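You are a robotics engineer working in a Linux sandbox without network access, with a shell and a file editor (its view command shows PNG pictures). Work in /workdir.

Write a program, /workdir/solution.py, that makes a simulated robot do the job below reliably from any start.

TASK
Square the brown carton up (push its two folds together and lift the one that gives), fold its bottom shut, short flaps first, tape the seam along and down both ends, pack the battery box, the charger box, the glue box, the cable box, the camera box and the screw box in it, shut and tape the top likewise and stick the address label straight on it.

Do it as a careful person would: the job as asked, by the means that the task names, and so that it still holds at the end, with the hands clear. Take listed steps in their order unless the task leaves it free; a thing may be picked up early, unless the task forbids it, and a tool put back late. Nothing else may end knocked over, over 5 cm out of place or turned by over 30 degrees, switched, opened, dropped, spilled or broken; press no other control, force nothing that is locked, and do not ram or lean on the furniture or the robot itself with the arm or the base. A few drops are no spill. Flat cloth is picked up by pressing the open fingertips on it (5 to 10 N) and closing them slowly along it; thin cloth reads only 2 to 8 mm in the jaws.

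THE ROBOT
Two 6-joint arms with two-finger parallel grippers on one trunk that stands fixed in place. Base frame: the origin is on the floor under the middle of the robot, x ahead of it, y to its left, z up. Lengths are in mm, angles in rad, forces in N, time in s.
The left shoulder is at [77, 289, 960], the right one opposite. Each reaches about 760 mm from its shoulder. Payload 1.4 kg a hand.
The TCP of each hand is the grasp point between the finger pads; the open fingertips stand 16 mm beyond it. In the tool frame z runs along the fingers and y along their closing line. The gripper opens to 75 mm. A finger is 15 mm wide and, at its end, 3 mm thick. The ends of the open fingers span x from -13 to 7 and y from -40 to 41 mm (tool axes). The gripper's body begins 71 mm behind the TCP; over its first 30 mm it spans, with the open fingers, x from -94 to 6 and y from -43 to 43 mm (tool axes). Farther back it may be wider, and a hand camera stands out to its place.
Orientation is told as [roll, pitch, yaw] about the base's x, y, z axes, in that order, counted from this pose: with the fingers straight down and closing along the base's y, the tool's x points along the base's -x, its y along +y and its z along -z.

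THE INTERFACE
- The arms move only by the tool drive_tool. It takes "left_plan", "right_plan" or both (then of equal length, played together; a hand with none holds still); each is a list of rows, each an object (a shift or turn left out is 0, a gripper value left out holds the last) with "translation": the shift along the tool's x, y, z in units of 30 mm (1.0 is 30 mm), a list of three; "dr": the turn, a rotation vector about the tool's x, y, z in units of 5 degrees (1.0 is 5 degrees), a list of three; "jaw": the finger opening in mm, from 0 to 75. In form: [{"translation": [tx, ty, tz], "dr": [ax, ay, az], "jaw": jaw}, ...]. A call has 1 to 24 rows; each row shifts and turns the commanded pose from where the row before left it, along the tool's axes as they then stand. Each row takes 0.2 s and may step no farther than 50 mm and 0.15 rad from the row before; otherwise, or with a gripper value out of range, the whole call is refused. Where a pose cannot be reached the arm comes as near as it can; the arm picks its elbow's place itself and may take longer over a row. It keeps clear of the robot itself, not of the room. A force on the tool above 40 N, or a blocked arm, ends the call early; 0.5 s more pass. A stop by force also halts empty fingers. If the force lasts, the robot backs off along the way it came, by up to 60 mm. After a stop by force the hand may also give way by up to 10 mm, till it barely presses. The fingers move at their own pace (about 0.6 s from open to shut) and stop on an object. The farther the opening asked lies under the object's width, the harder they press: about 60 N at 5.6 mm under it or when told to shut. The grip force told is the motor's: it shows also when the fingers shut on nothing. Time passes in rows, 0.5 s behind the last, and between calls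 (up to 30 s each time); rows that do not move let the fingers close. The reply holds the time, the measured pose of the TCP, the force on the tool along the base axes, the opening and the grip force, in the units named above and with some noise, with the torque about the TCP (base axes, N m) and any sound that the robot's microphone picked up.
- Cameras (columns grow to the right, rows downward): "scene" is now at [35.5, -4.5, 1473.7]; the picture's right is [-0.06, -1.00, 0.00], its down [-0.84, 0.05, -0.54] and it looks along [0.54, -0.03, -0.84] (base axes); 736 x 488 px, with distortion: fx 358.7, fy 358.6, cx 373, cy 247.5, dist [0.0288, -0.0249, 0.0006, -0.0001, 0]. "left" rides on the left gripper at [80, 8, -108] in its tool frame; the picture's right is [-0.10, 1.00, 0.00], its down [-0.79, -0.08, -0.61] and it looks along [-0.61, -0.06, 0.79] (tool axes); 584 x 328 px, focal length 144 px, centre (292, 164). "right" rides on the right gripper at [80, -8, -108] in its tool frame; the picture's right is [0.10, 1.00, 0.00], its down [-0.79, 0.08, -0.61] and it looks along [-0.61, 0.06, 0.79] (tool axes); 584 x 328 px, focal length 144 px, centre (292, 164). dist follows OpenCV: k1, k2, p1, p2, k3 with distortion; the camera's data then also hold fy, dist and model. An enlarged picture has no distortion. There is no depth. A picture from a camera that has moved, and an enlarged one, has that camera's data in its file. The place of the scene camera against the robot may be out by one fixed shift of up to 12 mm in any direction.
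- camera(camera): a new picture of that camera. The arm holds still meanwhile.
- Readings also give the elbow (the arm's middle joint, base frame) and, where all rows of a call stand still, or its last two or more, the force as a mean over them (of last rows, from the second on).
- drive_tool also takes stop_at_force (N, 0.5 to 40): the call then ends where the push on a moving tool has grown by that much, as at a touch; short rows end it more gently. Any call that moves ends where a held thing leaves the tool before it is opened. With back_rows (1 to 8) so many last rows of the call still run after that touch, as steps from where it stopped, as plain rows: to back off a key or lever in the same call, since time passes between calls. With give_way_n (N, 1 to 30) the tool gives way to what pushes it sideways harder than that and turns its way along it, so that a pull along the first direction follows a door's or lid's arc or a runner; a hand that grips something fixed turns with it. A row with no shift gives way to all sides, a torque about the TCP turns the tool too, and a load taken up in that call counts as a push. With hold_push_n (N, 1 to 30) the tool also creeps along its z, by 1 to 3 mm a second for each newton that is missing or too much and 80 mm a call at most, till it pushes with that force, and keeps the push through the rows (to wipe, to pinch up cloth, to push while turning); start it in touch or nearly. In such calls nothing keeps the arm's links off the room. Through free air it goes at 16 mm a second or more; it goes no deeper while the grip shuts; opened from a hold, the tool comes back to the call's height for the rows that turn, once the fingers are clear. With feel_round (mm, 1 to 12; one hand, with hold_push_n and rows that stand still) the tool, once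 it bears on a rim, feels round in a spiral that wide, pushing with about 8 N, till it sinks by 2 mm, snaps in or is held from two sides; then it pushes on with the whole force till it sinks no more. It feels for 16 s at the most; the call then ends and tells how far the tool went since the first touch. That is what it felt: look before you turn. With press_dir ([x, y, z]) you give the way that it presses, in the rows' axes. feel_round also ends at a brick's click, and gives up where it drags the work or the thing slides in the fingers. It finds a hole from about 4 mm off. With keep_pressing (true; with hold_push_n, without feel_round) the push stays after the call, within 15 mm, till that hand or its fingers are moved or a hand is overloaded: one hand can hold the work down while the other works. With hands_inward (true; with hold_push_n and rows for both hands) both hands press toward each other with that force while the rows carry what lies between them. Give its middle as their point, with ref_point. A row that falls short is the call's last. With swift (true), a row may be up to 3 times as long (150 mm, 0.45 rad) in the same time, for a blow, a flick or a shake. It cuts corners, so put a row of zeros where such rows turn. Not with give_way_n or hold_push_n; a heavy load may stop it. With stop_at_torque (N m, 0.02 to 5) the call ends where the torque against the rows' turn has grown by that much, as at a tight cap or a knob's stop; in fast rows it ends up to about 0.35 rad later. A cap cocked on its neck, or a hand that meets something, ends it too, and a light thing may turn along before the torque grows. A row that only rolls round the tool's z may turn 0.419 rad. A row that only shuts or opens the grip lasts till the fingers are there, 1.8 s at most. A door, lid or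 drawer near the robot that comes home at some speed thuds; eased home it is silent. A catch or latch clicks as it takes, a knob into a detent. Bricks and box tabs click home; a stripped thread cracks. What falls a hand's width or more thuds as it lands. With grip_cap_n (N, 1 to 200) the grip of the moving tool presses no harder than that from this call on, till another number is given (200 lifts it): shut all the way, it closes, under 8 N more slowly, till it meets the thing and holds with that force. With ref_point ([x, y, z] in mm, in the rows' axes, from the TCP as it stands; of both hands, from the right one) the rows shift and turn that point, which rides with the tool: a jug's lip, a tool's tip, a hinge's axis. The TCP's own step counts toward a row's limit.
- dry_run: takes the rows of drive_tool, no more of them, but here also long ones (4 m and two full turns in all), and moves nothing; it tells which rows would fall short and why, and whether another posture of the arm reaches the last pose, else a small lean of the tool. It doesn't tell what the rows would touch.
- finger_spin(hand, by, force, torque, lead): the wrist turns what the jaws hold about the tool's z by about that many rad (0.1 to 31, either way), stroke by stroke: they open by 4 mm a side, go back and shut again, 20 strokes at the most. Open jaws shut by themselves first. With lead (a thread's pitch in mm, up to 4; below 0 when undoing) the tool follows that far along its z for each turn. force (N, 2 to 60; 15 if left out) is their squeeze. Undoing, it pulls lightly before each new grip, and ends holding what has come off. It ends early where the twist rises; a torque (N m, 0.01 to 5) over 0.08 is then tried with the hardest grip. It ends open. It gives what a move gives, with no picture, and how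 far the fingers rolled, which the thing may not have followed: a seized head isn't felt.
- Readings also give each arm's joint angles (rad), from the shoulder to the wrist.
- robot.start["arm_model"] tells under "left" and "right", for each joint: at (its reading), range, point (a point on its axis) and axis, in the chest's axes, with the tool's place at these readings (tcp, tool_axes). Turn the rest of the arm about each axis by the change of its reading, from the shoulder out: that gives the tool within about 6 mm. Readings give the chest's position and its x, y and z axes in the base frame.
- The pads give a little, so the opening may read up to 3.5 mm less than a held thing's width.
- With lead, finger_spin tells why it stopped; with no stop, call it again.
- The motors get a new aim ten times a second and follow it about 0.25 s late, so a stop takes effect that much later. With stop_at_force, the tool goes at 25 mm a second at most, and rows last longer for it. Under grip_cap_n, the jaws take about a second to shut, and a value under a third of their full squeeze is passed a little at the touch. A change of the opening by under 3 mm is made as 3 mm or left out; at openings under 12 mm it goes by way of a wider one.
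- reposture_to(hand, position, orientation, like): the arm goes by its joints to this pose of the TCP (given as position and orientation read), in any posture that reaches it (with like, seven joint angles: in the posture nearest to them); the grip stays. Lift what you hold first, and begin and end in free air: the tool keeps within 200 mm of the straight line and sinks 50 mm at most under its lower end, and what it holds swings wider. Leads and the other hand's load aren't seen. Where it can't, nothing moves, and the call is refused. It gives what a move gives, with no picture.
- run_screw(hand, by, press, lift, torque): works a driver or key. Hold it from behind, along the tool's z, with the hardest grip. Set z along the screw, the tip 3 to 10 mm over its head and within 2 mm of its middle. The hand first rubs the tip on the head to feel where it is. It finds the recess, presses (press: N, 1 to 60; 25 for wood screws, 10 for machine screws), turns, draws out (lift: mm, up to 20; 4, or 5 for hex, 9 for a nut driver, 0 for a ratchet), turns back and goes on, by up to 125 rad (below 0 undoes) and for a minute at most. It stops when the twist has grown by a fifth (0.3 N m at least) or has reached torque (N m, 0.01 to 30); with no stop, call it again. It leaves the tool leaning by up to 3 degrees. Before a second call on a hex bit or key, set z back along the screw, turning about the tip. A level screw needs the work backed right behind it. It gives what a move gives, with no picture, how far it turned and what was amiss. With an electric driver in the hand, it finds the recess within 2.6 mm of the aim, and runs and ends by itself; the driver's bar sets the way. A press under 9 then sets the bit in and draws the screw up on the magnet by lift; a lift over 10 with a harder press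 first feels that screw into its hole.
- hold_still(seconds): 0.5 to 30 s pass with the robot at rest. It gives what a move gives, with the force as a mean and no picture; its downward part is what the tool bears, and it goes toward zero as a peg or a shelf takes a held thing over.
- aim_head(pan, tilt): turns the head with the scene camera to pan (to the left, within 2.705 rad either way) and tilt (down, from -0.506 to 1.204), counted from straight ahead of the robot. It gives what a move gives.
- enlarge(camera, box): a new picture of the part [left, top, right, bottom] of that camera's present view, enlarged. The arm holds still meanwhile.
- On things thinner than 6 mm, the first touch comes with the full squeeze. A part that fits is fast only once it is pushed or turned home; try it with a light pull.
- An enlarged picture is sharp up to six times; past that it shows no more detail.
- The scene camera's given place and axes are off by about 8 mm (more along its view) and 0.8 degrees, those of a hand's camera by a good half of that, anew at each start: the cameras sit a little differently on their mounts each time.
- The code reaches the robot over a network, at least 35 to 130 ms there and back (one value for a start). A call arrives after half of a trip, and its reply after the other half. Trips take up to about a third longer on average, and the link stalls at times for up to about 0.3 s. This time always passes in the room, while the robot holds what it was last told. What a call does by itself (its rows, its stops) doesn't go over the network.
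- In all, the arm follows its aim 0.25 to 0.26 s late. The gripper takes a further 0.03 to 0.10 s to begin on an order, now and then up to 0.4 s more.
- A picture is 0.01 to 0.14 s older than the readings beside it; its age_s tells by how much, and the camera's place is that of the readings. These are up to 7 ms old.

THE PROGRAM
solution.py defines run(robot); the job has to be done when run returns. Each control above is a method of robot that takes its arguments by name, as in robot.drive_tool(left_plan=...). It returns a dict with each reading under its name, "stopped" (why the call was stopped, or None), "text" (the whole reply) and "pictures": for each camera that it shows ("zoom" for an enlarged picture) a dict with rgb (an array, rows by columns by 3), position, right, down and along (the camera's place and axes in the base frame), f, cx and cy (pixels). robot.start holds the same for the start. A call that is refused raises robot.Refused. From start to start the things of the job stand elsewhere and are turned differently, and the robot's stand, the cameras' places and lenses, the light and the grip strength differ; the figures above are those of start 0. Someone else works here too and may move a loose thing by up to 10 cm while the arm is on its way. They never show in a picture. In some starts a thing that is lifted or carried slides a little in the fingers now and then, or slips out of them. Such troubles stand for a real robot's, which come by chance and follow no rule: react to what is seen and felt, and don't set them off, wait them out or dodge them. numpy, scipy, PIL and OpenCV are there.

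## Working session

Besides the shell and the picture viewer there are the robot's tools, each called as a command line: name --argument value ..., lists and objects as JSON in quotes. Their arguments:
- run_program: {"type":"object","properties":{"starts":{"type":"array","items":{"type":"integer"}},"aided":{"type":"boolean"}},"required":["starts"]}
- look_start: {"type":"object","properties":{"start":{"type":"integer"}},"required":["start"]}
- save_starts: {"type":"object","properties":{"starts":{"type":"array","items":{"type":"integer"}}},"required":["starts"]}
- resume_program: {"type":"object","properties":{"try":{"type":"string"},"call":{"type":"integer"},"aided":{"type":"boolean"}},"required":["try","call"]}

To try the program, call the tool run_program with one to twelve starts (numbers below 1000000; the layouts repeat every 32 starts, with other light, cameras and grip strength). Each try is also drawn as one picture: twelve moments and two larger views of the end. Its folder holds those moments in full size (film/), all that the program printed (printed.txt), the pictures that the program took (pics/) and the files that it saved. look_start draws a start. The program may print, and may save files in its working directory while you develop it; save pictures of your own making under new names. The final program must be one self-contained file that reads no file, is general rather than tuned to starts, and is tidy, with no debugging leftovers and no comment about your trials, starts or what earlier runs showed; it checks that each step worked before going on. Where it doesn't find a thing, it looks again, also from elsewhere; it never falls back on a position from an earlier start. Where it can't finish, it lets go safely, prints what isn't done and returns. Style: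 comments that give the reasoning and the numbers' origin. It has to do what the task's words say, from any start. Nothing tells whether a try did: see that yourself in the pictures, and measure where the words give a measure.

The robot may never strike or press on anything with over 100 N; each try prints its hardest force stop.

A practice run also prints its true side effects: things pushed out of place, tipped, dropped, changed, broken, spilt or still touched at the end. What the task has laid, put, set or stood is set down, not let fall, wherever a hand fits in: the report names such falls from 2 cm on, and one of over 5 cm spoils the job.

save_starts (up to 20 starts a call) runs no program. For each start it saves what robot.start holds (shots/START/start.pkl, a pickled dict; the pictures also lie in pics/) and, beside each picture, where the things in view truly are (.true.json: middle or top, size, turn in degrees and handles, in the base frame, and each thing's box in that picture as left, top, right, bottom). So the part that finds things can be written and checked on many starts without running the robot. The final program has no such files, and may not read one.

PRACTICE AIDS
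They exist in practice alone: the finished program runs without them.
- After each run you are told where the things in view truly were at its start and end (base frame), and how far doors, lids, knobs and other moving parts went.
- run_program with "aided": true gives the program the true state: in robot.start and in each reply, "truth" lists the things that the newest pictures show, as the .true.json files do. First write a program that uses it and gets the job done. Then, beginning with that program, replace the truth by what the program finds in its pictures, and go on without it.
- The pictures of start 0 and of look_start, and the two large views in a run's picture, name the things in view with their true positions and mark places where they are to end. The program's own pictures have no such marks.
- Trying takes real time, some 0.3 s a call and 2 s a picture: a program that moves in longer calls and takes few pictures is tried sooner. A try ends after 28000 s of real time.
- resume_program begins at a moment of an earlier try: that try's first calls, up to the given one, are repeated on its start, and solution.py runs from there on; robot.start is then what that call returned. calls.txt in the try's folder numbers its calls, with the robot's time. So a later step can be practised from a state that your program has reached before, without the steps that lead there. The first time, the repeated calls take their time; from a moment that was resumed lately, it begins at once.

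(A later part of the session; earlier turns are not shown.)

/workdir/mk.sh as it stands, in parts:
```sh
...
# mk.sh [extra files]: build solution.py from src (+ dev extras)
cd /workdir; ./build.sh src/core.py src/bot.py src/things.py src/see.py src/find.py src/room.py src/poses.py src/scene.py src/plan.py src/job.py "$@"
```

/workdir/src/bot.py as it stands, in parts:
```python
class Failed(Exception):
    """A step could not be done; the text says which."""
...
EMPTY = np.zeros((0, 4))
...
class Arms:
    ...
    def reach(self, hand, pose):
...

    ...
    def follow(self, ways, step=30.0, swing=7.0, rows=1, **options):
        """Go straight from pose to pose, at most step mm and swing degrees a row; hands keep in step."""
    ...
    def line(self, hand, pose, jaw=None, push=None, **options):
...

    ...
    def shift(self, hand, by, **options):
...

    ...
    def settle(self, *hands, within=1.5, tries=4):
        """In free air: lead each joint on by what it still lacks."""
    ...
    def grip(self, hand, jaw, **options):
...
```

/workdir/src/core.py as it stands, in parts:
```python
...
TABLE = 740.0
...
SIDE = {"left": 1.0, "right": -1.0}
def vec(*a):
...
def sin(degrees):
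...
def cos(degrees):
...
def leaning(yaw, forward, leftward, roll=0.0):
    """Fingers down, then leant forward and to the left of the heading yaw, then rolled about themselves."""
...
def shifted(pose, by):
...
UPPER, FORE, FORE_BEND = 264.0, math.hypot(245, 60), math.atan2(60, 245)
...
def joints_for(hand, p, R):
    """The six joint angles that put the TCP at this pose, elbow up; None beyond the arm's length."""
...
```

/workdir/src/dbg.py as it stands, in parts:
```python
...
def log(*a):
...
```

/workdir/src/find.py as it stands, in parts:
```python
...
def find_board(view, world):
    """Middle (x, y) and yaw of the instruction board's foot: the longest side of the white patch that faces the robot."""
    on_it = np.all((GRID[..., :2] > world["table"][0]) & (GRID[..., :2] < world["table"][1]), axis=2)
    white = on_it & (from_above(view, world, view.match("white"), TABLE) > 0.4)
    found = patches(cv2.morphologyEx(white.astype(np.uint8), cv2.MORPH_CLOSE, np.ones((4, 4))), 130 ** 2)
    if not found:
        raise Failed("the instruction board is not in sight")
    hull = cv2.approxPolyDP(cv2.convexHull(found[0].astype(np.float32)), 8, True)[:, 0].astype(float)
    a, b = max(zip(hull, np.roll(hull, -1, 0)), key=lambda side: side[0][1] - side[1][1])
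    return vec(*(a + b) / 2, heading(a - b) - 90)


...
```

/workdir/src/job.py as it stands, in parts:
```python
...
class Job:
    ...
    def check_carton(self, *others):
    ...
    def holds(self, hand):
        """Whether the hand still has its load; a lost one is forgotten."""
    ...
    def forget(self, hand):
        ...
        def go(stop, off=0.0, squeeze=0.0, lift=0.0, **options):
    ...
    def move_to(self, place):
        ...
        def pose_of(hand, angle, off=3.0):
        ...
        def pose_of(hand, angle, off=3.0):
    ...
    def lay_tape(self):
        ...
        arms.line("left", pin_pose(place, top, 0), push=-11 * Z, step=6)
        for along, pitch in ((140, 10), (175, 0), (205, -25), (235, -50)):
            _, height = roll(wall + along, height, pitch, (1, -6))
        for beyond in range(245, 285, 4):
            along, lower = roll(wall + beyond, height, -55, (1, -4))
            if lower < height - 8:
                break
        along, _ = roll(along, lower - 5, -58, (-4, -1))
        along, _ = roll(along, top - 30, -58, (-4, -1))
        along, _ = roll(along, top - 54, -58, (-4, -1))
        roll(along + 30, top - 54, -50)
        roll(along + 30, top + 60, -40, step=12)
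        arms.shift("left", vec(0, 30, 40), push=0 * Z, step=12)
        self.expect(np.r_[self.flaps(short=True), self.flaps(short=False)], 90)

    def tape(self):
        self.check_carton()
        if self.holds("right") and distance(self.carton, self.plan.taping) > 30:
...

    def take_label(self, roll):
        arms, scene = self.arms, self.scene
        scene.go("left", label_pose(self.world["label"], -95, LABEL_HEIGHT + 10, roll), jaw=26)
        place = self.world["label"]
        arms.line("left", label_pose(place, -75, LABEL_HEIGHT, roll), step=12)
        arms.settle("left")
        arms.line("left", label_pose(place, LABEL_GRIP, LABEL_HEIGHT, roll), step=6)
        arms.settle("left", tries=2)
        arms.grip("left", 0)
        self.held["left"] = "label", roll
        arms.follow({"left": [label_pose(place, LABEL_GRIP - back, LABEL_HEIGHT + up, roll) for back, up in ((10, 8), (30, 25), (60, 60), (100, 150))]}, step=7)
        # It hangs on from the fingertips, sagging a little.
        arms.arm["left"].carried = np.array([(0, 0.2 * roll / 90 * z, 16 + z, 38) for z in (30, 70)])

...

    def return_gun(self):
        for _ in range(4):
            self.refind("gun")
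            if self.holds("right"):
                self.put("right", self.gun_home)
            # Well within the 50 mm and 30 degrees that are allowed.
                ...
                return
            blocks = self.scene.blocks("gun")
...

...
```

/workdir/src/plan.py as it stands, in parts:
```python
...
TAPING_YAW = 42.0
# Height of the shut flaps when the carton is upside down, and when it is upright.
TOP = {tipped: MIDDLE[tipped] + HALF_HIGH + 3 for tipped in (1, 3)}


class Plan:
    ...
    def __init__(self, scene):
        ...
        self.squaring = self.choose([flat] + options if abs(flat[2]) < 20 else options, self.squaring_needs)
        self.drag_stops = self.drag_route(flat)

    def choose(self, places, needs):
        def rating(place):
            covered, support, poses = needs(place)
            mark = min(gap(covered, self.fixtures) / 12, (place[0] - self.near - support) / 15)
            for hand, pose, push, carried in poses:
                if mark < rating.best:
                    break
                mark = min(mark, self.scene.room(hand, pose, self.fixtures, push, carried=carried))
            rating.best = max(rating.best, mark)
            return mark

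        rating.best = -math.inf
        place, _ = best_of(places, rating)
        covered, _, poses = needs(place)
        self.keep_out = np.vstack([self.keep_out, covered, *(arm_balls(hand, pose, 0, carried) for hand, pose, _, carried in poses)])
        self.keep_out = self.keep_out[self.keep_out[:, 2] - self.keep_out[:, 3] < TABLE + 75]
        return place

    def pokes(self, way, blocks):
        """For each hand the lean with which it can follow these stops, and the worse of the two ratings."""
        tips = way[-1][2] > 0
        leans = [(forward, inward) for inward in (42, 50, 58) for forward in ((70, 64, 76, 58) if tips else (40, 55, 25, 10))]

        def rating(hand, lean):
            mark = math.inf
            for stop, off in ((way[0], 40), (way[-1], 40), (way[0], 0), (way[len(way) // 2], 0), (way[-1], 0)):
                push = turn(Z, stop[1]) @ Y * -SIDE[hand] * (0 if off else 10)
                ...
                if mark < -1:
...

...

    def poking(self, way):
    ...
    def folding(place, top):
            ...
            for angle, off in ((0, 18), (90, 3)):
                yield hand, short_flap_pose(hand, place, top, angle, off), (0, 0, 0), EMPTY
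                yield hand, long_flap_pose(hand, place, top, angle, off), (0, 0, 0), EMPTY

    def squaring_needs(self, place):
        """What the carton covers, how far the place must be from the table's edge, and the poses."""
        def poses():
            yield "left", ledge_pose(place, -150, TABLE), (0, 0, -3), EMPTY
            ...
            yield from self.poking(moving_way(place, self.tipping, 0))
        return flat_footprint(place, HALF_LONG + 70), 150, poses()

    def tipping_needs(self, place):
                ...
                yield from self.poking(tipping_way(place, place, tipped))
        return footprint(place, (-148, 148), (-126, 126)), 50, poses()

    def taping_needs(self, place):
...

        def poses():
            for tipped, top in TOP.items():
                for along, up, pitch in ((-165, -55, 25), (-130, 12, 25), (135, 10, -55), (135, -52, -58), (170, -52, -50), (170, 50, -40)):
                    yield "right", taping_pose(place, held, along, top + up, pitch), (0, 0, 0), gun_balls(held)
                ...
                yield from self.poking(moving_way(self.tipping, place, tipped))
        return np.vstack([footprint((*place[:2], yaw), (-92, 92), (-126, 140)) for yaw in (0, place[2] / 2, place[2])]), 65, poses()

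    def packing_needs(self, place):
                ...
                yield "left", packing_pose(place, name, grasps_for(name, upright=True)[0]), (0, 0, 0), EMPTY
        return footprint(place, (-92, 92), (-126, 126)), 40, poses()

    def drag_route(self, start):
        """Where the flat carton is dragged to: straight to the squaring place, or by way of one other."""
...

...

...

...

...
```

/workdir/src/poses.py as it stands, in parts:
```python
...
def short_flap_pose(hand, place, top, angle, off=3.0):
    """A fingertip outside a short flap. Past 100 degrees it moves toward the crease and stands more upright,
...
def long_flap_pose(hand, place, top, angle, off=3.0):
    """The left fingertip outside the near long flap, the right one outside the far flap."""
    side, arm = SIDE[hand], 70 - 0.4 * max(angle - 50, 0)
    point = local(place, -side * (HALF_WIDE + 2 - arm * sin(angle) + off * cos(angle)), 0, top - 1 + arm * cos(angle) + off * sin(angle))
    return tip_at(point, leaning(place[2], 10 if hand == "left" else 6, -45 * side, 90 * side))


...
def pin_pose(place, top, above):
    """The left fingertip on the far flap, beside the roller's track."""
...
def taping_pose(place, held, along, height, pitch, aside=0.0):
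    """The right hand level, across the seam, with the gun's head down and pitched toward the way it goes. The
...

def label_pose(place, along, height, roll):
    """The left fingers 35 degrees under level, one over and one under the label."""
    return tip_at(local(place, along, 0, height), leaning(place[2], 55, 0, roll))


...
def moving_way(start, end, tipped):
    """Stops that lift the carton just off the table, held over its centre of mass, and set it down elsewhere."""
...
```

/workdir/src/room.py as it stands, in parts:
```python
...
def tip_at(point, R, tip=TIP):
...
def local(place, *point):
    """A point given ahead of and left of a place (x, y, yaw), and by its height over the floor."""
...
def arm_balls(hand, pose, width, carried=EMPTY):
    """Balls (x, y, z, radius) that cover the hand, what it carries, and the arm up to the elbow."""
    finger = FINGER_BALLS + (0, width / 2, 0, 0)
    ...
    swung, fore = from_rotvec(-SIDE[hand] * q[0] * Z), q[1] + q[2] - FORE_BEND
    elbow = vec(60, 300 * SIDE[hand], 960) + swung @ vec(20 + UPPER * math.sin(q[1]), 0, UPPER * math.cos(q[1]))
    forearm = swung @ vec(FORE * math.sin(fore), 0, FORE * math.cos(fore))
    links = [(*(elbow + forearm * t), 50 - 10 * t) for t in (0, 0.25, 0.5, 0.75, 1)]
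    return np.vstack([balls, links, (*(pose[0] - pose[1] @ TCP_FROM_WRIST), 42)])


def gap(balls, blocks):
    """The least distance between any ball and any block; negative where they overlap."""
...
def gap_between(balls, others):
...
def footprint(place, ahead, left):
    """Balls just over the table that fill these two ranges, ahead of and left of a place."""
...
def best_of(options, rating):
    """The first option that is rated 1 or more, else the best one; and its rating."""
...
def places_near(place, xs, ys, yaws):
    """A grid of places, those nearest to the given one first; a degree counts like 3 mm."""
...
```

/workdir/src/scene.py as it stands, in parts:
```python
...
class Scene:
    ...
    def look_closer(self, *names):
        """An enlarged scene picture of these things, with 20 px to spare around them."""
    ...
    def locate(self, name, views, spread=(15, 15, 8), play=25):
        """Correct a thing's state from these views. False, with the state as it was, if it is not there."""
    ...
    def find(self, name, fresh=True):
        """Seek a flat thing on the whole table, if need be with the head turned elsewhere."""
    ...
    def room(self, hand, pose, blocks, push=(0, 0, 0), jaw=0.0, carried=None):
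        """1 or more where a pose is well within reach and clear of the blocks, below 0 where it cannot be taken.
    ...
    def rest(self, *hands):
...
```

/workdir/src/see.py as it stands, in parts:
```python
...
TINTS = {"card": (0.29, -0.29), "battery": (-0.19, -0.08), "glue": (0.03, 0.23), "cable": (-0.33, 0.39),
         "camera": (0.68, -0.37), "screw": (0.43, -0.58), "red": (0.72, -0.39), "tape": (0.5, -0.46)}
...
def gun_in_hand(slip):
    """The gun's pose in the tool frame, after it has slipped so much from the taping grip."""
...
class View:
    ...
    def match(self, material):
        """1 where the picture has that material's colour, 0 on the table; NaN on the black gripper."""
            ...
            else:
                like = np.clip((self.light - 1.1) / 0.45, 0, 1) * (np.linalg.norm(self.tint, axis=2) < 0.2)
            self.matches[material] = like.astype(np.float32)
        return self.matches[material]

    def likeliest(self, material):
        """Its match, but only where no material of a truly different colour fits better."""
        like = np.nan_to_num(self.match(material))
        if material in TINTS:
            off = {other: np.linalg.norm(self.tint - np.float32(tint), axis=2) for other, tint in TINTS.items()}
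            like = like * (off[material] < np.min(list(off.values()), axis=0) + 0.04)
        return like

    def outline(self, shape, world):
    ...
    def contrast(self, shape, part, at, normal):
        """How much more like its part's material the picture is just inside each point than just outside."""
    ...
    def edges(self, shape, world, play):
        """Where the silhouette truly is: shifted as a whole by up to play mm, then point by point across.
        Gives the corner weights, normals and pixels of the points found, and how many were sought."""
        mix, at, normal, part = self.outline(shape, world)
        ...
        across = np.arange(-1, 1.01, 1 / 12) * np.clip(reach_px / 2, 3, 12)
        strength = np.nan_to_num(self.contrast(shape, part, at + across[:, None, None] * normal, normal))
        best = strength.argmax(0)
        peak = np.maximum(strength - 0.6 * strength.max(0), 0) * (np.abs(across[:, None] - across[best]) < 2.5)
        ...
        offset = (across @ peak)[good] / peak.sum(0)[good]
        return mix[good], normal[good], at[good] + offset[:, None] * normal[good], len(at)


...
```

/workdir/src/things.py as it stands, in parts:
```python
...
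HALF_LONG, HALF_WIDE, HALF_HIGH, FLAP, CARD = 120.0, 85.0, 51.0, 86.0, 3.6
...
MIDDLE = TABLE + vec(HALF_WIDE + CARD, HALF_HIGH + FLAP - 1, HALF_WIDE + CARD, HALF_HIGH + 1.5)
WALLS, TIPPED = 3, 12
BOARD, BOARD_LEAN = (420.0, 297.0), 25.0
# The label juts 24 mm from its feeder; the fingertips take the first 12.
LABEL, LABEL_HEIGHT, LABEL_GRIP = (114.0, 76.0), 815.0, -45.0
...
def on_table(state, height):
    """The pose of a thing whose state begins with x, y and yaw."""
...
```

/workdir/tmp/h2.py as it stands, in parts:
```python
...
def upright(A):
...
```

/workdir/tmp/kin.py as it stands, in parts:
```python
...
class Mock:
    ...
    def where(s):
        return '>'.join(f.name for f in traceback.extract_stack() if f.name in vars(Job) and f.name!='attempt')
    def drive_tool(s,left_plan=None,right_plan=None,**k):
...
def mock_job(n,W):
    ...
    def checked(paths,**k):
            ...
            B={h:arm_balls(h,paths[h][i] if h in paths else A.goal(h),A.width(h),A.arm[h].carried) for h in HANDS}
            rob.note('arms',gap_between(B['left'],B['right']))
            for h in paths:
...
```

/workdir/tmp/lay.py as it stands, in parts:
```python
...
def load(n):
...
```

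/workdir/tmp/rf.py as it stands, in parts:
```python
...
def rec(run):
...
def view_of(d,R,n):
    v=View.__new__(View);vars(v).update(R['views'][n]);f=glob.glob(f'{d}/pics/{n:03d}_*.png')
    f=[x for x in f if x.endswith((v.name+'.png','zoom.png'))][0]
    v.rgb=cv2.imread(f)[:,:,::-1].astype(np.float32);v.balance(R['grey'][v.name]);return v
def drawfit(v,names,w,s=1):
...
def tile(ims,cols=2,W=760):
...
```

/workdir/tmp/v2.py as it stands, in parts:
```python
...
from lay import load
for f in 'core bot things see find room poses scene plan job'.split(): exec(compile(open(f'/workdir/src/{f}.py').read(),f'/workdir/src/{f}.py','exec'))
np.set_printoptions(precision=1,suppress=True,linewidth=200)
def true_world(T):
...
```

View /workdir/tmp/t.png

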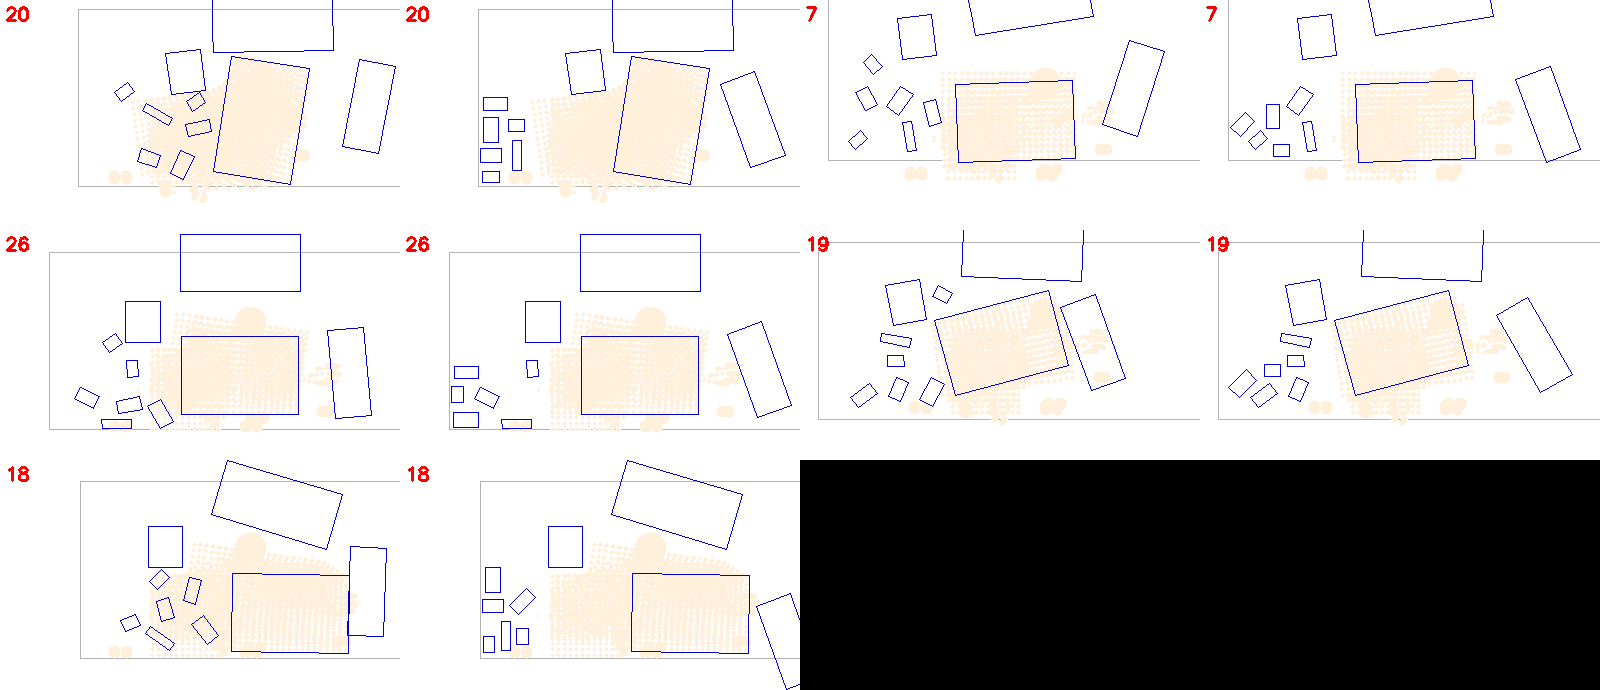

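View /workdir/runs/062_start19/film.png

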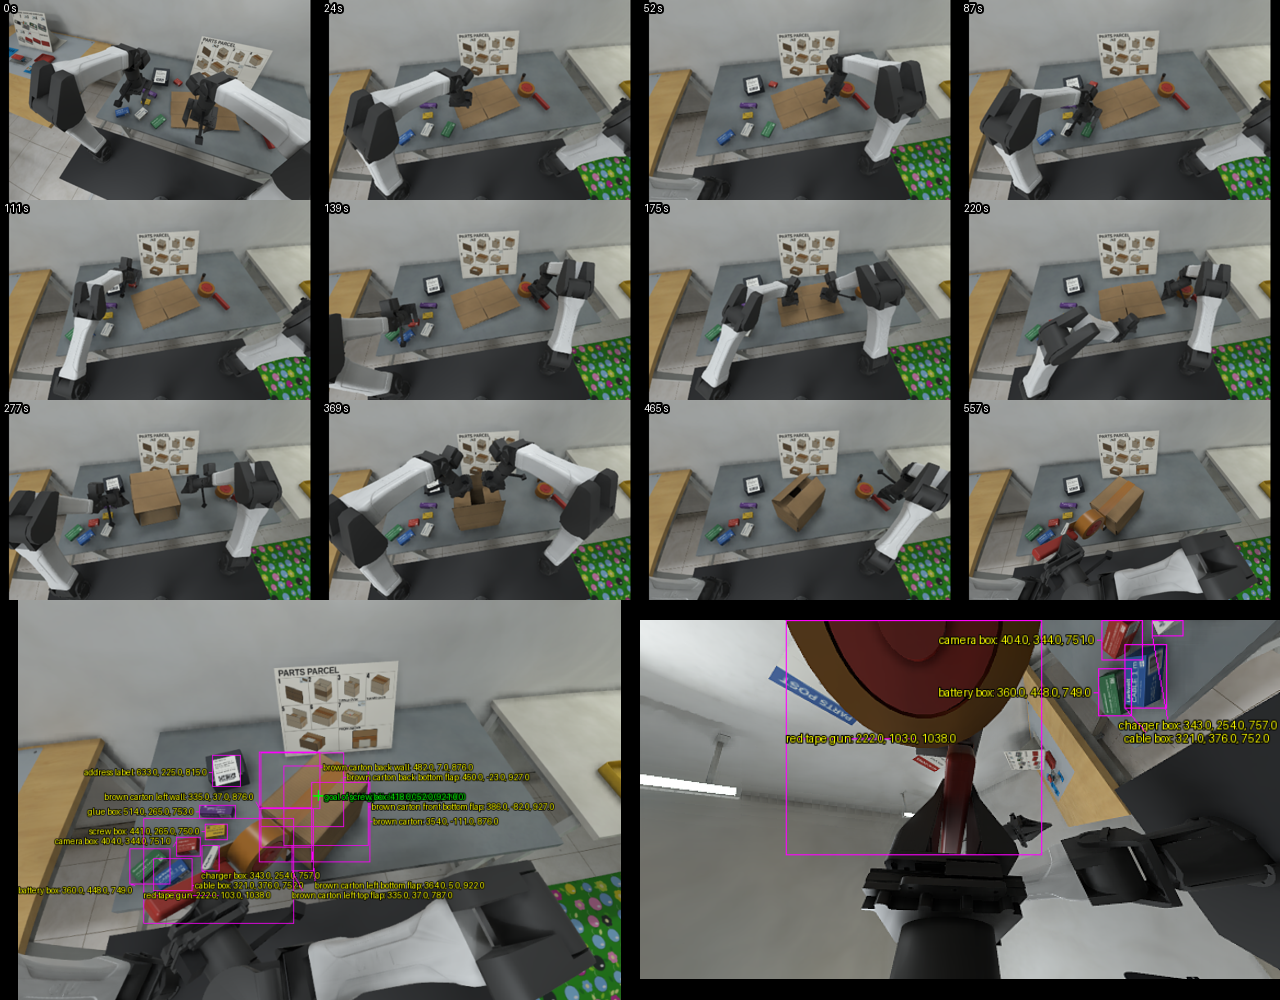

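```bash
cd /workdir && ls runs/062_start25/pics | grep png | head -40 | tr '\n' ' '; head -12 runs/062_start25/calls.txt | cut -c1-150; python3 -c "
import pickle;R=pickle.load(open('runs/062_start25/rec.pkl','rb'));print(list(R['views']))"
```

```text
000_left.png 000_right.png 000_scene.png 005_scene.png 006_zoom.png 007_zoom.png 010_left.png 012_left.png 015_left.png 017_left.png 020_left.png 022_left.png 025_left.png 027_left.png 031_right.png 034_right.png 036_right.png 039_right.png 042_right.png 044_right.png 047_right.png 049_right.png 054_left.png 058_scene.png 059_zoom.png 062_left.png 066_scene.png 067_zoom.png 069_left.png 073_scene.png 074_zoom.png 076_left.png 080_scene.png 081_zoom.png 087_left.png 090_scene.png 091_zoom.png 093_left.png 097_scene.png 098_zoom.png 1 3.6 s drive_tool
2 7.4 s drive_tool
3 8.7 s aim_head
4 8.8 s camera
5 13.2 s enlarge
6 13.4 s enlarge
7 16.4 s drive_tool
8 16.5 s camera
9 18.9 s drive_tool
10 19.0 s camera
11 23.8 s drive_tool
12 23.9 s camera
[4, 5, 6, 8, 10, 12, 14, 16, 18, 20, 22, 25, 27, 29, 31, 33, 35, 37, 39, 42, 45, 46, 48, 51, 52, 54, 57, 58, 60, 63, 64, 69, 72, 73, 75, 78, 79, 81, 84, 85, 87, 90, 91, 96, 99, 100, 102, 105, 106, 108, 111, 112, 114, 117, 118]
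```

```bash
cd /workdir && python3 - <<'E'
s=open('tmp/rf.py').read()
s=s.replace("""f=glob.glob(f'{d}/pics/{n:03d}_*.png')
    f=[x for x in f if x.endswith((v.name+'.png','zoom.png'))][0]""","""f=sorted((x for x in glob.glob(f'{d}/pics/*.png') if '/000_' not in x),key=lambda x:int(x.split('/')[-1].split('_')[0]))[list(R['views']).index(n)]""")
open('tmp/rf.py','w').write(s)
E
python3 tmp/rf.py 062_start25:42 062_start25:54 062_start26:186 062_start19:272
```

```text
062_start25:42 ['charger'] 0.00 was 0.00 [array([603.2, 272.9, -31.7])]
062_start25:54 ['charger'] 0.19 was 0.19 [array([598.8, 281.7, -39.7])]
062_start26:186 ['carton'] 0.36 was 0.36 [array([ 462.4, -156.7,   -6.8,   94.5,    0.4,    0. ,    0.5,    2. ,    0.1,    0.1,    0.8,    0. ,    0. ])]
062_start19:272 ['slip'] 0.55 was 0.55 [array([ 6.5, -0.7, -1.1, -1.4, -3. ,  1.3])]
```

View /workdir/tmp/t.png

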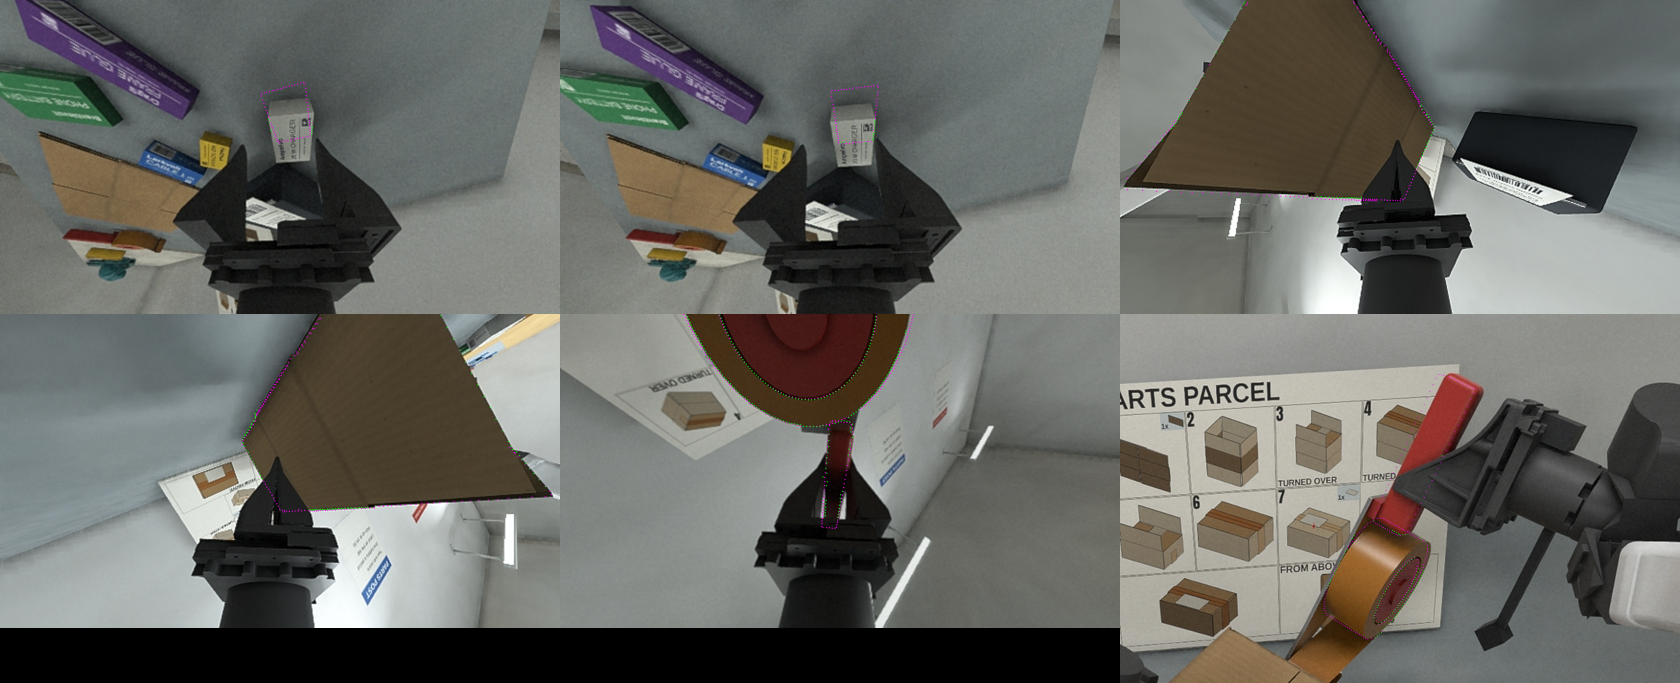

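```bash
cd /workdir && cat tmp/k5.py | tail -32; grep -n "snap\|rip" runs/055*/printed.txt | tail -12 | cut -c1-220; python3 - <<'E'
exec(open('/workdir/tmp/v2.py').read())
L=tip_at(vec(453,5,927),pin_pose(vec(425.4,-67.8,41.9),927,0)[1])
place=vec(425.4,-67.8,41.9);held=gun_in_hand(vec(6.5,-0.7,-1.1,-1.4,-3,1.3))
for al,h,p in ((176,874,-50),(176,884,-49),(150,874,-58)):
    Rr=taping_pose(place,held,al,h,p);a=arm_balls('left',L,0);b=arm_balls('right',Rr,22)
    D=np.linalg.norm(a[:,None,:3]-b[:,:3],axis=2)-a[:,3:]-b[:,3];i,j=np.unravel_index(D.argmin(),D.shape)
    print(Rr[0],D.min(),i,a[i],j,b[j],len(a))
    el=a[-6,:3];sh=vec(80,300,960);up=np.array([(*(sh+(el-sh)*t),50) for t in np.linspace(0,1,8)]);print(el,gap_between(up,b))
E
```

```text
    A.line('left',*hold_pose(c,yaw,45,44),step=10,jaw=68)
    for up,w,F in ((32,58,5),(18,48,9),(0,42,11)):
        A.line('left',*hold_pose(c,yaw,45,up),push=-F*Z-(2.5 if F>10 else 0)*T,step=6,jaw=w,rows=2)
    A.swing_to({h:S.pose(-200,930,25)})
    A.follow({h:[S.pose(-160,875,25)]});A.settle(h,within=3);snap(A);assert A.width(h)>15
    p,R=A.pose(h);A.arm[h].point=R.T@(true_roller(A)-p);print(A.arm[h].point)
    A.follow({h:[S.pose(-150,875,25)]});A.settle(h,within=3)
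    al,z=S.go(-135,top-55,25,(4,0))
    wall,z=S.go(al,top-55,25,(4,0))
    wall,z=S.go(wall,top-12,25,(4,1))
    for up in range(-6,24,4):
        al,z=S.go(wall,top+up,25,(4,1))
        if al>wall+10: break
    al,z=S.go(al+8,top+12,22,(1,-4))
    al,z=S.go(wall+105,z,20,(1,-6))
    A.shift('left',40*Z,push=0*Z,step=10);A.arm['left'].point=TIP
    A.swing_to({'left':hold2(c,yaw,top,40)},jaw={'left':0});A.line('left',*hold2(c,yaw,top),push=-11*Z,step=6)
    al,z=S.go(wall+175,z,0,(1,-6))
    al,high=S.go(wall+235,z,-50,(1,-5))
    for a in range(245,285,4):
        al,z=S.go(wall+a,high,-55,(1,-4))
        if z<high-8: break
    al,z=S.go(al,z-5,-58,(-4,-1))
    al,z=S.go(al,top-52,-58,(-4,-1))
    far=al
    for a,dz,g in ((8,4,-40),(14,12,-25),(14,22,-25),(14,32,-25),(14,42,-20)):
        S.go(far+a,top-52-dz,g,(0,-1))
        if 'snap' in heard(A): break
    S.go(far+40,top-60,-25,step=12);S.go(far+40,top+50,-25,step=15)
    A.shift('left',vec(0,30,40),push=0*Z);A.swing_to({'left':(vec(300,450,1000),turn(Z,30)@DOWN)})
    A.follow({h:[S.pose(-200,1000,0)]});snap(A);snap(A,W(40,900),200)
    rep(A,'','inside','bottom')
6:-116 924 25 > [   0 -111  928] [  -2 -117  927] [ -3  15 922] rip
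7:-116 928 25 > [   2 -105  939] [   0 -109  938] [ -3  15 921] rip
8:-97 942 22 > [ -7 -81 942] [-10 -82 942] [ -3  15 921] rip
9:-11 942 20 > [ -3  -3 941] [ -4  -6 941] [ -3  15 921] rip, rip
10:59 941 0 > [  3  62 940] [  0  58 941] [ -4  15 921] rip, rip, rip, rip
11:119 940 -50 > [  7 128 938] [  2 122 940] [ -4  15 921] rip
17:154 878 -58 > [ -2 154 875] [ -6 154 876] [ -4  15 921] rip
24:194 980 -25 > [ -2 194 981] [ -7 193 978] [ -4  15 921] snap
[ 218.   165.5 1029. ] 58.149722330585874 49 [ 267.3  227.3 1132.7   50. ] 7 [ 228.3  172.2 1043.2    4. ] 55
[ 267.3  227.3 1132.7] 31.94703319904133
[ 219.8  163.5 1041.3] 49.06239892897361 49 [ 267.3  227.3 1132.7   50. ] 7 [ 230.3  170.  1055.5    4. ] 55
[ 267.3  227.3 1132.7] 27.20692783040353
[ 221.9  161.2 1008.5] 75.45150324792513 49 [ 267.3  227.3 1132.7   50. ] 7 [ 230.8  169.4 1022.8    4. ] 55
[ 267.3  227.3 1132.7] 41.71841387814628
```

```bash
cd /workdir && cat tmp/k9.py; python3 - <<'E'
exec(open('/workdir/tmp/v2.py').read())
np.set_printoptions(precision=2)
for n in range(32):
    L=true_world(load(n))['label'];row=[]
    for roll in (90,-90):
      for lean in (55,65):
        P=[tip_at(local(L,al,0,815+up),leaning(L[2],lean,0,roll)) for al,up in((-95,10),(-45,0),(-105,60),(-145,150))]
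        row.append(min(reach('left',*p) for p in P))
    if max(row[0],row[2])<0.2: print(n,L[:3],np.array(row),[joints_for('left',*label_pose(L,-45,815,r)) for r in(90,-90)])
E
```

```text
def lab(A):
    t=truth(A.reply,'label').get('address label');return t and (t['centre'],t['yaw'],t.get('tilt'),t.get('foot_top_z'))
@logged
def run(robot):
    A=arms(robot);h='left';snap(A)
    K=turn(Z,-48);d=K@X;C=vec(440,-110,751);Rl=K@turn(Y,35)@tool_axes(X,Y)
    def pr(tag): print(tag,lab(A),*[(K.T@(A.spot(h)-C)).round() for h in HANDS],heard(A))
    W=lambda a,z,s=0:C+K@vec(a,s,z)
    A.swing_to({h:at_tip(W(-15,110),Rl)});A.line(h,*at_tip(W(-15,85),Rl));A.settle(h);pr('over')
    for a,z in ((-15,70),(-25,55),(-35,35),(-43,15),(-46,5)):
        A.line(h,*at_tip(W(a,z),Rl),step=6);pr((a,z))
    RR=turn(Z,0)@K@turn(Y,25)@turn(X,25)@turn(Z,0)@DOWN
    A.swing_to({'right':at_tip(W(45,40),RR)});A.line('right',*at_tip(W(45,8),RR),step=10);A.settle('right',within=2,tries=2)
    A.line('right',*at_tip(W(45,0),RR),push=-4*Z,step=4);pr('press');snap(A,C,150)
    A.line('right',*at_tip(W(0,0),RR),step=6);pr('wipe')
    A.grip(h,14);pr('open');A.line(h,*at_tip(W(-85,8),Rl),step=5);pr('out');A.line(h,*at_tip(W(-200,80),Rl));snap(A,C,150);pr('away')
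    A.line('right',*at_tip(W(-55,0),RR),step=6);pr('wipe');A.line('right',*at_tip(W(-55,40),RR),push=0*Z,step=10);A.swing_to({'right':(vec(300,-450,950),DOWN)});snap(A,C,120);pr('end')
16 [754. 228.  30.] [ 0.05  0.43 -0.17 -0.06] [array([ 0.36,  1.45,  0.44,  0.52,  2.26, -0.96]), array([0.26, 1.05, 1.26, 0.04, 2.19, 2.09])]
```

```bash
cd /workdir && python3 - <<'E'
import re
def sub(f,a,b):
    s=open(f'src/{f}.py').read();assert s.count(a)==1,(f,a,s.count(a));open(f'src/{f}.py','w').write(s.replace(a,b))
sub('see','''                like = np.clip((self.light - 1.1) / 0.45, 0, 1) * (np.linalg.norm(self.tint, axis=2) < 0.2)
''','''                # White is about 1.6 times as bright as what lies round it, in a shadow too.
                like = np.log(np.clip(self.light, 0.5, 2)) / math.log(1.6)
''')
sub('see','''        like = np.nan_to_num(self.match(material))
        if material in TINTS:
            off = {other: np.linalg.norm(self.tint - np.float32(tint), axis=2) for other, tint in TINTS.items()}
            like = like * (off[material] < np.min(list(off.values()), axis=0) + 0.04)
        return like
''','''        if material == "white":
            return np.clip((self.light - 1.1) / 0.45, 0, 1) * (np.linalg.norm(self.tint, axis=2) < 0.2)
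        off = {other: np.linalg.norm(self.tint - np.float32(tint), axis=2) for other, tint in TINTS.items()}
        return np.nan_to_num(self.match(material)) * (off[material] < np.min(list(off.values()), axis=0) + 0.04)
''')
sub('find','view.match("white")','view.likeliest("white")')
sub('see','''        strength = np.nan_to_num(self.contrast(shape, part, at + across[:, None, None] * normal, normal))
''','''        strength = self.contrast(shape, part, at + across[:, None, None] * normal, normal)
        lit, strength = np.isfinite(strength[len(across) // 2]), np.nan_to_num(strength)
''')
sub('see','''at[good] + offset[:, None] * normal[good], len(at)
''','''at[good] + offset[:, None] * normal[good], max(np.sum(lit | good), len(at) / 3)
''')
sub('see','and how many were sought."""','and how many could be expected."""')
sub('room','''    """Balls (x, y, z, radius) that cover the hand, what it carries, and the arm up to the elbow."""''','''    """Balls (x, y, z, radius) that cover the hand, what it carries, and the arm."""''')
sub('room','''    elbow = vec(60, 300 * SIDE[hand], 960) + swung @ vec(20 + UPPER * math.sin(q[1]), 0, UPPER * math.cos(q[1]))
    forearm = swung @ vec(FORE * math.sin(fore), 0, FORE * math.cos(fore))
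    links = [(*(elbow + forearm * t), 50 - 10 * t) for t in (0, 0.25, 0.5, 0.75, 1)]
''','''    upper, forearm = (length * swung @ vec(math.sin(angle), 0, math.cos(angle)) for length, angle in ((UPPER, q[1]), (FORE, fore)))
    elbow = vec(60, 300 * SIDE[hand], 960) + 20 * swung @ X + upper
    links = [(*(elbow - upper * t), 50) for t in (0.25, 0.5, 0.75)] + [(*(elbow + forearm * t), 50 - 10 * t) for t in (0, 0.25, 0.5, 0.75, 1)]
''')
sub('poses','''    """The left fingertip outside the near long flap, the right one outside the far flap."""
''','''    """The left fingertip outside the near long flap, the right one outside the far flap, leant as its reach needs."""
''')
sub('poses','''    return tip_at(point, leaning(place[2], 10 if hand == "left" else 6, -45 * side, 90 * side))''','''    forward = 10 if hand == "left" else np.clip(6 + (math.hypot(place[0] + 25, place[1] + 300) - 470) / 2.5, 6, 24)
    return tip_at(point, leaning(place[2], forward, -45 * side, 90 * side))''')
sub('poses','''def label_pose(place, along, height, roll):
    """The left fingers 35 degrees under level, one over and one under the label."""
    return tip_at(local(place, along, 0, height), leaning(place[2], 55, 0, roll))
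''','''def label_pose(place, along, height, roll, lean=55):
    """The left fingers slanting down toward the label, one over and one under it."""
    return tip_at(local(place, along, 0, height), leaning(place[2], lean, 0, roll))


def label_spot(place):
    """On the near long flap, long side along the seam, as the board shows it."""
    return vec(*local(place, -42, 0, 0)[:2], place[2] - 90)


def dab_pose(spot, along, across, above=0.0):
    """The right fingertip on the label."""
    return tip_at(local(spot, along, across, TOP[3] + above), leaning(spot[2], -25, 25))
''')
sub('plan','''# Height of the shut flaps when the carton is upside down, and when it is upright.
TOP = {tipped: MIDDLE[tipped] + HALF_HIGH + 3 for tipped in (1, 3)}
''','')
sub('things','''WALLS, TIPPED = 3, 12
''','''# Height of the shut flaps when the carton is upside down, and when it is upright.
TOP = {tipped: MIDDLE[tipped] + HALF_HIGH + 3 for tipped in (1, 3)}
WALLS, TIPPED = 3, 12
''')
s=open('src/plan.py').read()
a=s.index('    def choose(');b=s.index('    def pokes(')
s=s[:a]+'''    def choose(self, places, needs):
        """needs gives what the carton covers, a first rating and the poses, each with its push and its load."""
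        best = -math.inf

        def rating(place):
            nonlocal best
            covered, mark, poses = needs(place)
            mark = min(mark, gap(covered, self.fixtures) / 12)
            for hand, pose, push, carried in poses if mark > best else ():
                mark = min(mark, self.scene.room(hand, pose, self.fixtures, push, carried=carried))
                if mark <= best:
                    break
            best = max(best, mark)
            return mark

        place, _ = best_of(places, rating)
        covered, _, poses = needs(place)
        self.keep_out = np.vstack([self.keep_out, covered, *(arm_balls(hand, pose, 0, carried) for hand, pose, _, carried in poses)])
        self.keep_out = self.keep_out[self.keep_out[:, 2] - self.keep_out[:, 3] < TABLE + 75]
        return place

    def support(self, place, least):
        """The rating of a place that must be at least so far from the table's near edge."""
        return (place[0] - self.near - least) / 15

'''+s[b:]
s=s.replace('''        """What the carton covers, how far the place must be from the table's edge, and the poses."""
''','')
s=s.replace('HALF_LONG + 70), 150, poses()','HALF_LONG + 70), self.support(place, 150), poses()').replace('(-126, 126)), 50, poses()','(-126, 126)), self.support(place, 50), poses()').replace('(-126, 126)), 40, poses()','(-126, 126)), self.support(place, 40), poses()')
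s=s.replace('''                yield hand, short_flap_pose(hand, place, top, angle, off), (0, 0, 0), EMPTY
                yield hand, long_flap_pose(hand, place, top, angle, off), (0, 0, 0), EMPTY
''','''                for pose_of in (short_flap_pose, long_flap_pose):
                    yield hand, shifted(pose_of(hand, place, top, angle, off), (0 if angle else 35) * Z), (0, 0, 0), EMPTY
''')
s=s.replace('(135, -52, -58), (170, -52, -50), (170, 50, -40)):','(135, -54, -58), (180, -58, -25), (180, 55, -25)):')
s=s.replace('''        return np.vstack([footprint((*place[:2], yaw), (-92, 92), (-126, 140)) for yaw in (0, place[2] / 2, place[2])]), 65, poses()
''','''        # The robot keeps its arms 30 mm farther apart than their balls need.
        pinning = arm_balls("left", pin_pose(place, TOP[1], 0), 0)
        between = min(gap_between(pinning, arm_balls("right", taping_pose(place, held, along, TOP[1] + up, pitch), 22))
                      for along, up, pitch in ((150, 10, -55), (150, -54, -58), (195, 55, -25))) - 30
        covered = np.vstack([footprint((*place[:2], yaw), (-92, 92), (-126, 140)) for yaw in (0, place[2] / 2, place[2])])
        return covered, min(self.support(place, 65), between / 12), poses()
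''')
s=s.replace('''    def drag_route(''','''    def label_grasp(self, place):
        """The roll and lean with which the left hand gets at the label past the shut carton, and their rating."""
        label, carton = self.scene.world["label"], (*on_table(place, MIDDLE[3]), vec(HALF_WIDE, HALF_LONG, HALF_HIGH) + CARD)
        return best_of([(roll, lean) for lean in (55, 65, 45) for roll in (90, -90)], lambda grasp: min(
            *(self.scene.room("left", label_pose(label, along, LABEL_HEIGHT, *grasp), [carton], jaw=26) for along in (-95, LABEL_GRIP)),
            *(self.scene.room("left", label_pose(label_spot(place), along, TOP[3] + up, grasp[0]), []) for along, up in ((-11, 110), (-85, 8)))))

    def labelling_needs(self, place):
        def poses():
            yield "right", dab_pose(label_spot(place), -42, 22), (0, 0, -4), EMPTY
            yield "right", dab_pose(label_spot(place), 42, 22, 40), (0, 0, 0), EMPTY
            yield from self.poking(moving_way(self.taping, place, 3))
        return footprint(place, (-92, 92), (-126, 126)), min(self.support(place, 65), self.label_grasp(place)[1]), poses()

    def drag_route(''')
s=s.replace('''        self.drag_stops = self.drag_route(flat)
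''','''        self.drag_route(flat)
''')
open('src/plan.py','w').write(s)
sub('job','''        along, _ = roll(along, top - 30, -58, (-4, -1))
        along, _ = roll(along, top - 54, -58, (-4, -1))
        roll(along + 30, top - 54, -50)
        roll(along + 30, top + 60, -40, step=12)
''','''        along, _ = roll(along, top - 30, -58, (-4, -1))
        for down in (1, 3, 4):
            along, height = roll(along, top - 55, -58, (-4, -down))
            if height < top - 48:
                break
        roll(along + 25, top - 55, -45)
        roll(along + 42, top - 58, -25)
        roll(along + 42, top + 55, -25, step=12)
''')
sub('job','def take_label(self, roll):','def take_label(self, roll, lean):')
s=open('src/job.py').read()
a=s.index('    def take_label(');b=s.index('    def return_gun(')
s=s[:a]+'''    def take_label(self):
        arms, scene, plan = self.arms, self.scene, self.plan
        self.check_carton()
        if not scene.locate("label", [scene.look_closer("label")], (8, 8, 3)):
            scene.find("label")
        if plan.labelling_needs(self.carton[:3])[1] < 0.5:
            self.move_to(plan.choose(places_near(self.carton, range(325, 461, 15), range(-20, -261, -20), range(0, 61, 15)), plan.labelling_needs))
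        place, grasp = self.world["label"], plan.label_grasp(self.carton)[0]
        scene.go("left", label_pose(place, -95, LABEL_HEIGHT + 10, *grasp), jaw=26)
        arms.line("left", label_pose(place, -75, LABEL_HEIGHT, *grasp), step=12)
        arms.settle("left")
        arms.line("left", label_pose(place, LABEL_GRIP, LABEL_HEIGHT, *grasp), step=6)
        arms.settle("left", tries=2)
        arms.grip("left", 0)
        self.held["left"] = "label", grasp[0]
        arms.follow({"left": [label_pose(place, LABEL_GRIP - back, LABEL_HEIGHT + up, *grasp) for back, up in ((10, 8), (30, 25), (60, 60), (100, 150))]}, step=7)
        # It hangs on from the fingertips, sagging a little.
        arms.arm["left"].carried = np.array([(0, 0.2 * grasp[0] / 90 * z, 16 + z, 38) for z in (30, 70)])

    def stick_label(self):
        arms, scene = self.arms, self.scene
        if not self.holds("left"):
            self.take_label()
        top, spot, roll = TOP[3], label_spot(self.carton), self.held["left"][1]
        scene.go("left", label_pose(spot, -11, top + 110, roll))
        arms.line("left", label_pose(spot, -11, top + 88, roll))
        arms.settle("left")
        arms.follow({"left": [label_pose(spot, along, top + up, roll) for along, up in ((-11, 70), (-21, 55), (-31, 35), (-39, 15), (-42, 5))]}, step=6)
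        arms.arm["left"].carried = EMPTY

        def dab(along, across, then=lambda: None):
            arms.line("right", dab_pose(spot, along, across, 12), step=15)
            arms.line("right", dab_pose(spot, along, across), push=-4 * Z, step=4)
            then()
            arms.line("right", dab_pose(spot, along, across, 12), push=0 * Z, step=6)

        def let_go():
            arms.grip("left", 14)
            arms.line("left", label_pose(spot, -85, top + 8, roll), step=5)
            self.forget("left")

        scene.go("right", dab_pose(spot, 42, 0, 40), jaw=0)
        dab(42, 0, let_go)
        arms.line("left", label_pose(spot, -130, top + 50, roll))
        scene.rest("left")
        for along, across in ((0, 0), (-42, 22), (-42, -22), (42, -22), (42, 22)):
            dab(along, across)
        arms.shift("right", 40 * Z)
        self.check_carton()
        self.world["label"] = np.r_[spot, top]
        if not scene.locate("label", [scene.look_closer("carton")]):
            raise Failed("the label is not on the carton")

'''+s[b:]
open('src/job.py','w').write(s)
E
python3 tmp/rf.py 062_start25:42 062_start25:54 062_start26:186 062_start19:272 ; sed -i "s/f.name in vars(Job) and f.name!='attempt'/f.name in vars(Job) and f.name not in('attempt','__init__')/; s/rob.note('arms',gap_between(B\['left'\],B\['right'\]))/rob.note('arms',gap_between(B['left'],B['right'])-32)/" tmp/kin.py;  export OMP_NUM_THREADS=1; time python3 -W ignore tmp/kin.py
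```

```text
062_start25:42 ['charger'] 0.29 was 0.00 [array([599.7, 274.3, -42.6])]
062_start25:54 ['charger'] 0.47 was 0.19 [array([612.4, 271.5, -39. ])]
062_start26:186 ['carton'] 0.78 was 0.36 [array([ 462.4, -156.7,   -6.8,   94.5,    0.4,    0. ,    0.5,    2. ,    0.1,    0.1,    0.8,    0. ,    0. ])]
062_start19:272 ['slip'] 0.57 was 0.55 [array([ 6.5, -0.7, -1.1, -1.4, -3. ,  1.3])]
20: near 246 tip [400. -50.   0.] tape [400. -80.  42.] pack [385. -35.   0.] sq [440. -60.   8.] {'put': 10, 'slide_flat': 3, 'carry': 9} calls 637 pics 90 T 1346 cpu 32 []
  left stand -6 square_up>square_once>hold_ledge (square the carton up)
  arms -15 crease_long_flaps (fold the long bottom flaps)
  arms -33 tape>lay_tape (tape the bottom)
7: near 339 tip [415. -35.   0.] tape [415. -80.  42.] pack [400. -20.   0.] sq [515. -80.   0.] {'put': 7, 'slide_flat': 1, 'carry': 8} calls 561 pics 79 T 1197 cpu 19 []
  arms -21 crease_long_flaps (fold the long bottom flaps)
  arms -36 tape>lay_tape (tape the bottom)
26: near 201 tip [340. -50.   0.] tape [400. -80.  42.] pack [340. -50.   0.] sq [ 455. -180.   -8.] {'put': 7, 'slide_flat': 1, 'carry': 7} calls 550 pics 76 T 1184 cpu 21 []
  arms -9 crease_long_flaps (fold the long top flaps)
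  arms -33 tape>lay_tape (tape the bottom)
19: near 237 tip [400. -50.   0.] tape [400. -80.  42.] pack [385. -35.   0.] sq [470. -60.   8.] {'put': 6, 'slide_flat': 1, 'carry': 8} calls 552 pics 77 T 1180 cpu 20 []
  arms -15 crease_long_flaps (fold the long bottom flaps)
  arms -33 tape>lay_tape (tape the bottom)
18: near 204 tip [355. -50.   0.] tape [400. -80.  42.] pack [355. -50.   0.] sq [ 455. -240.   -8.] {'put': 10, 'slide_flat': 1, 'carry': 8} calls 597 pics 85 T 1255 cpu 35 ['stick the label on 12s']
  arms -9 crease_long_flaps (fold the long top flaps)
  arms -33 tape>lay_tape (tape the bottom)
real	1m15.411s
user	2m6.124s
sys	0m0.305s
```

```bash
cd /workdir && cat > tmp/x.py <<'E'
__name__='x'
exec(open('/workdir/tmp/rf.py').read())
ims=[]
for a in ('062_start25:42','062_start25:54'):
    run,n=a.split(':');d,R=rec(run)
    _,w,vs,names,free,plays,share,after=[f for f in R['fits'] if f[0]==int(n)][0]
    v=view_of(d,R,vs[0]);ims.append(drawfit(v,names,w,5)[350:950,1200:1900])
    m=cv2.resize(np.clip(v.light*128,0,255).astype(np.uint8),None,fx=5,fy=5)[350:950,1200:1900];ims.append(np.dstack([m]*3))
    print(v.light[140,270:335:3]*10);print(v.light[90:180:4,305]*10)
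tile(ims,4,400)
E
python3 tmp/x.py
```

```text
[ 6.5  6.4  5.8  5.6  7.2 12.1 12.4 12.1 12.3 12.4 12.8 10.6 10.6 12.8 10.7 12.9 12.9 12.8 12.6  5.8  5.8  6.7]
[ 7.1  6.6  5.7  5.2  8.3  8.8  9.5 10.2 12.7  9.3 12.6  9.6  9.7  8.2  9.2  8.8 10.3  8.1  9.7 13.1  2.5  2.5  1.7]
[ 7.1  6.7  6.   5.7  5.5 13.3 13.2 13.  13.1 13.4 13.2 13.4 11.9 11.4 13.7 13.  13.1 13.5 13.7 10.7  5.8  6.3]
[ 7.8  7.4  7.3  6.7  5.5  8.   8.8  9.6 10.3 13.3 12.6 10.2 10.5 12.3 11.2 10.1 11.3  9.5 11.  12.1 13.1  3.9  2. ]
```

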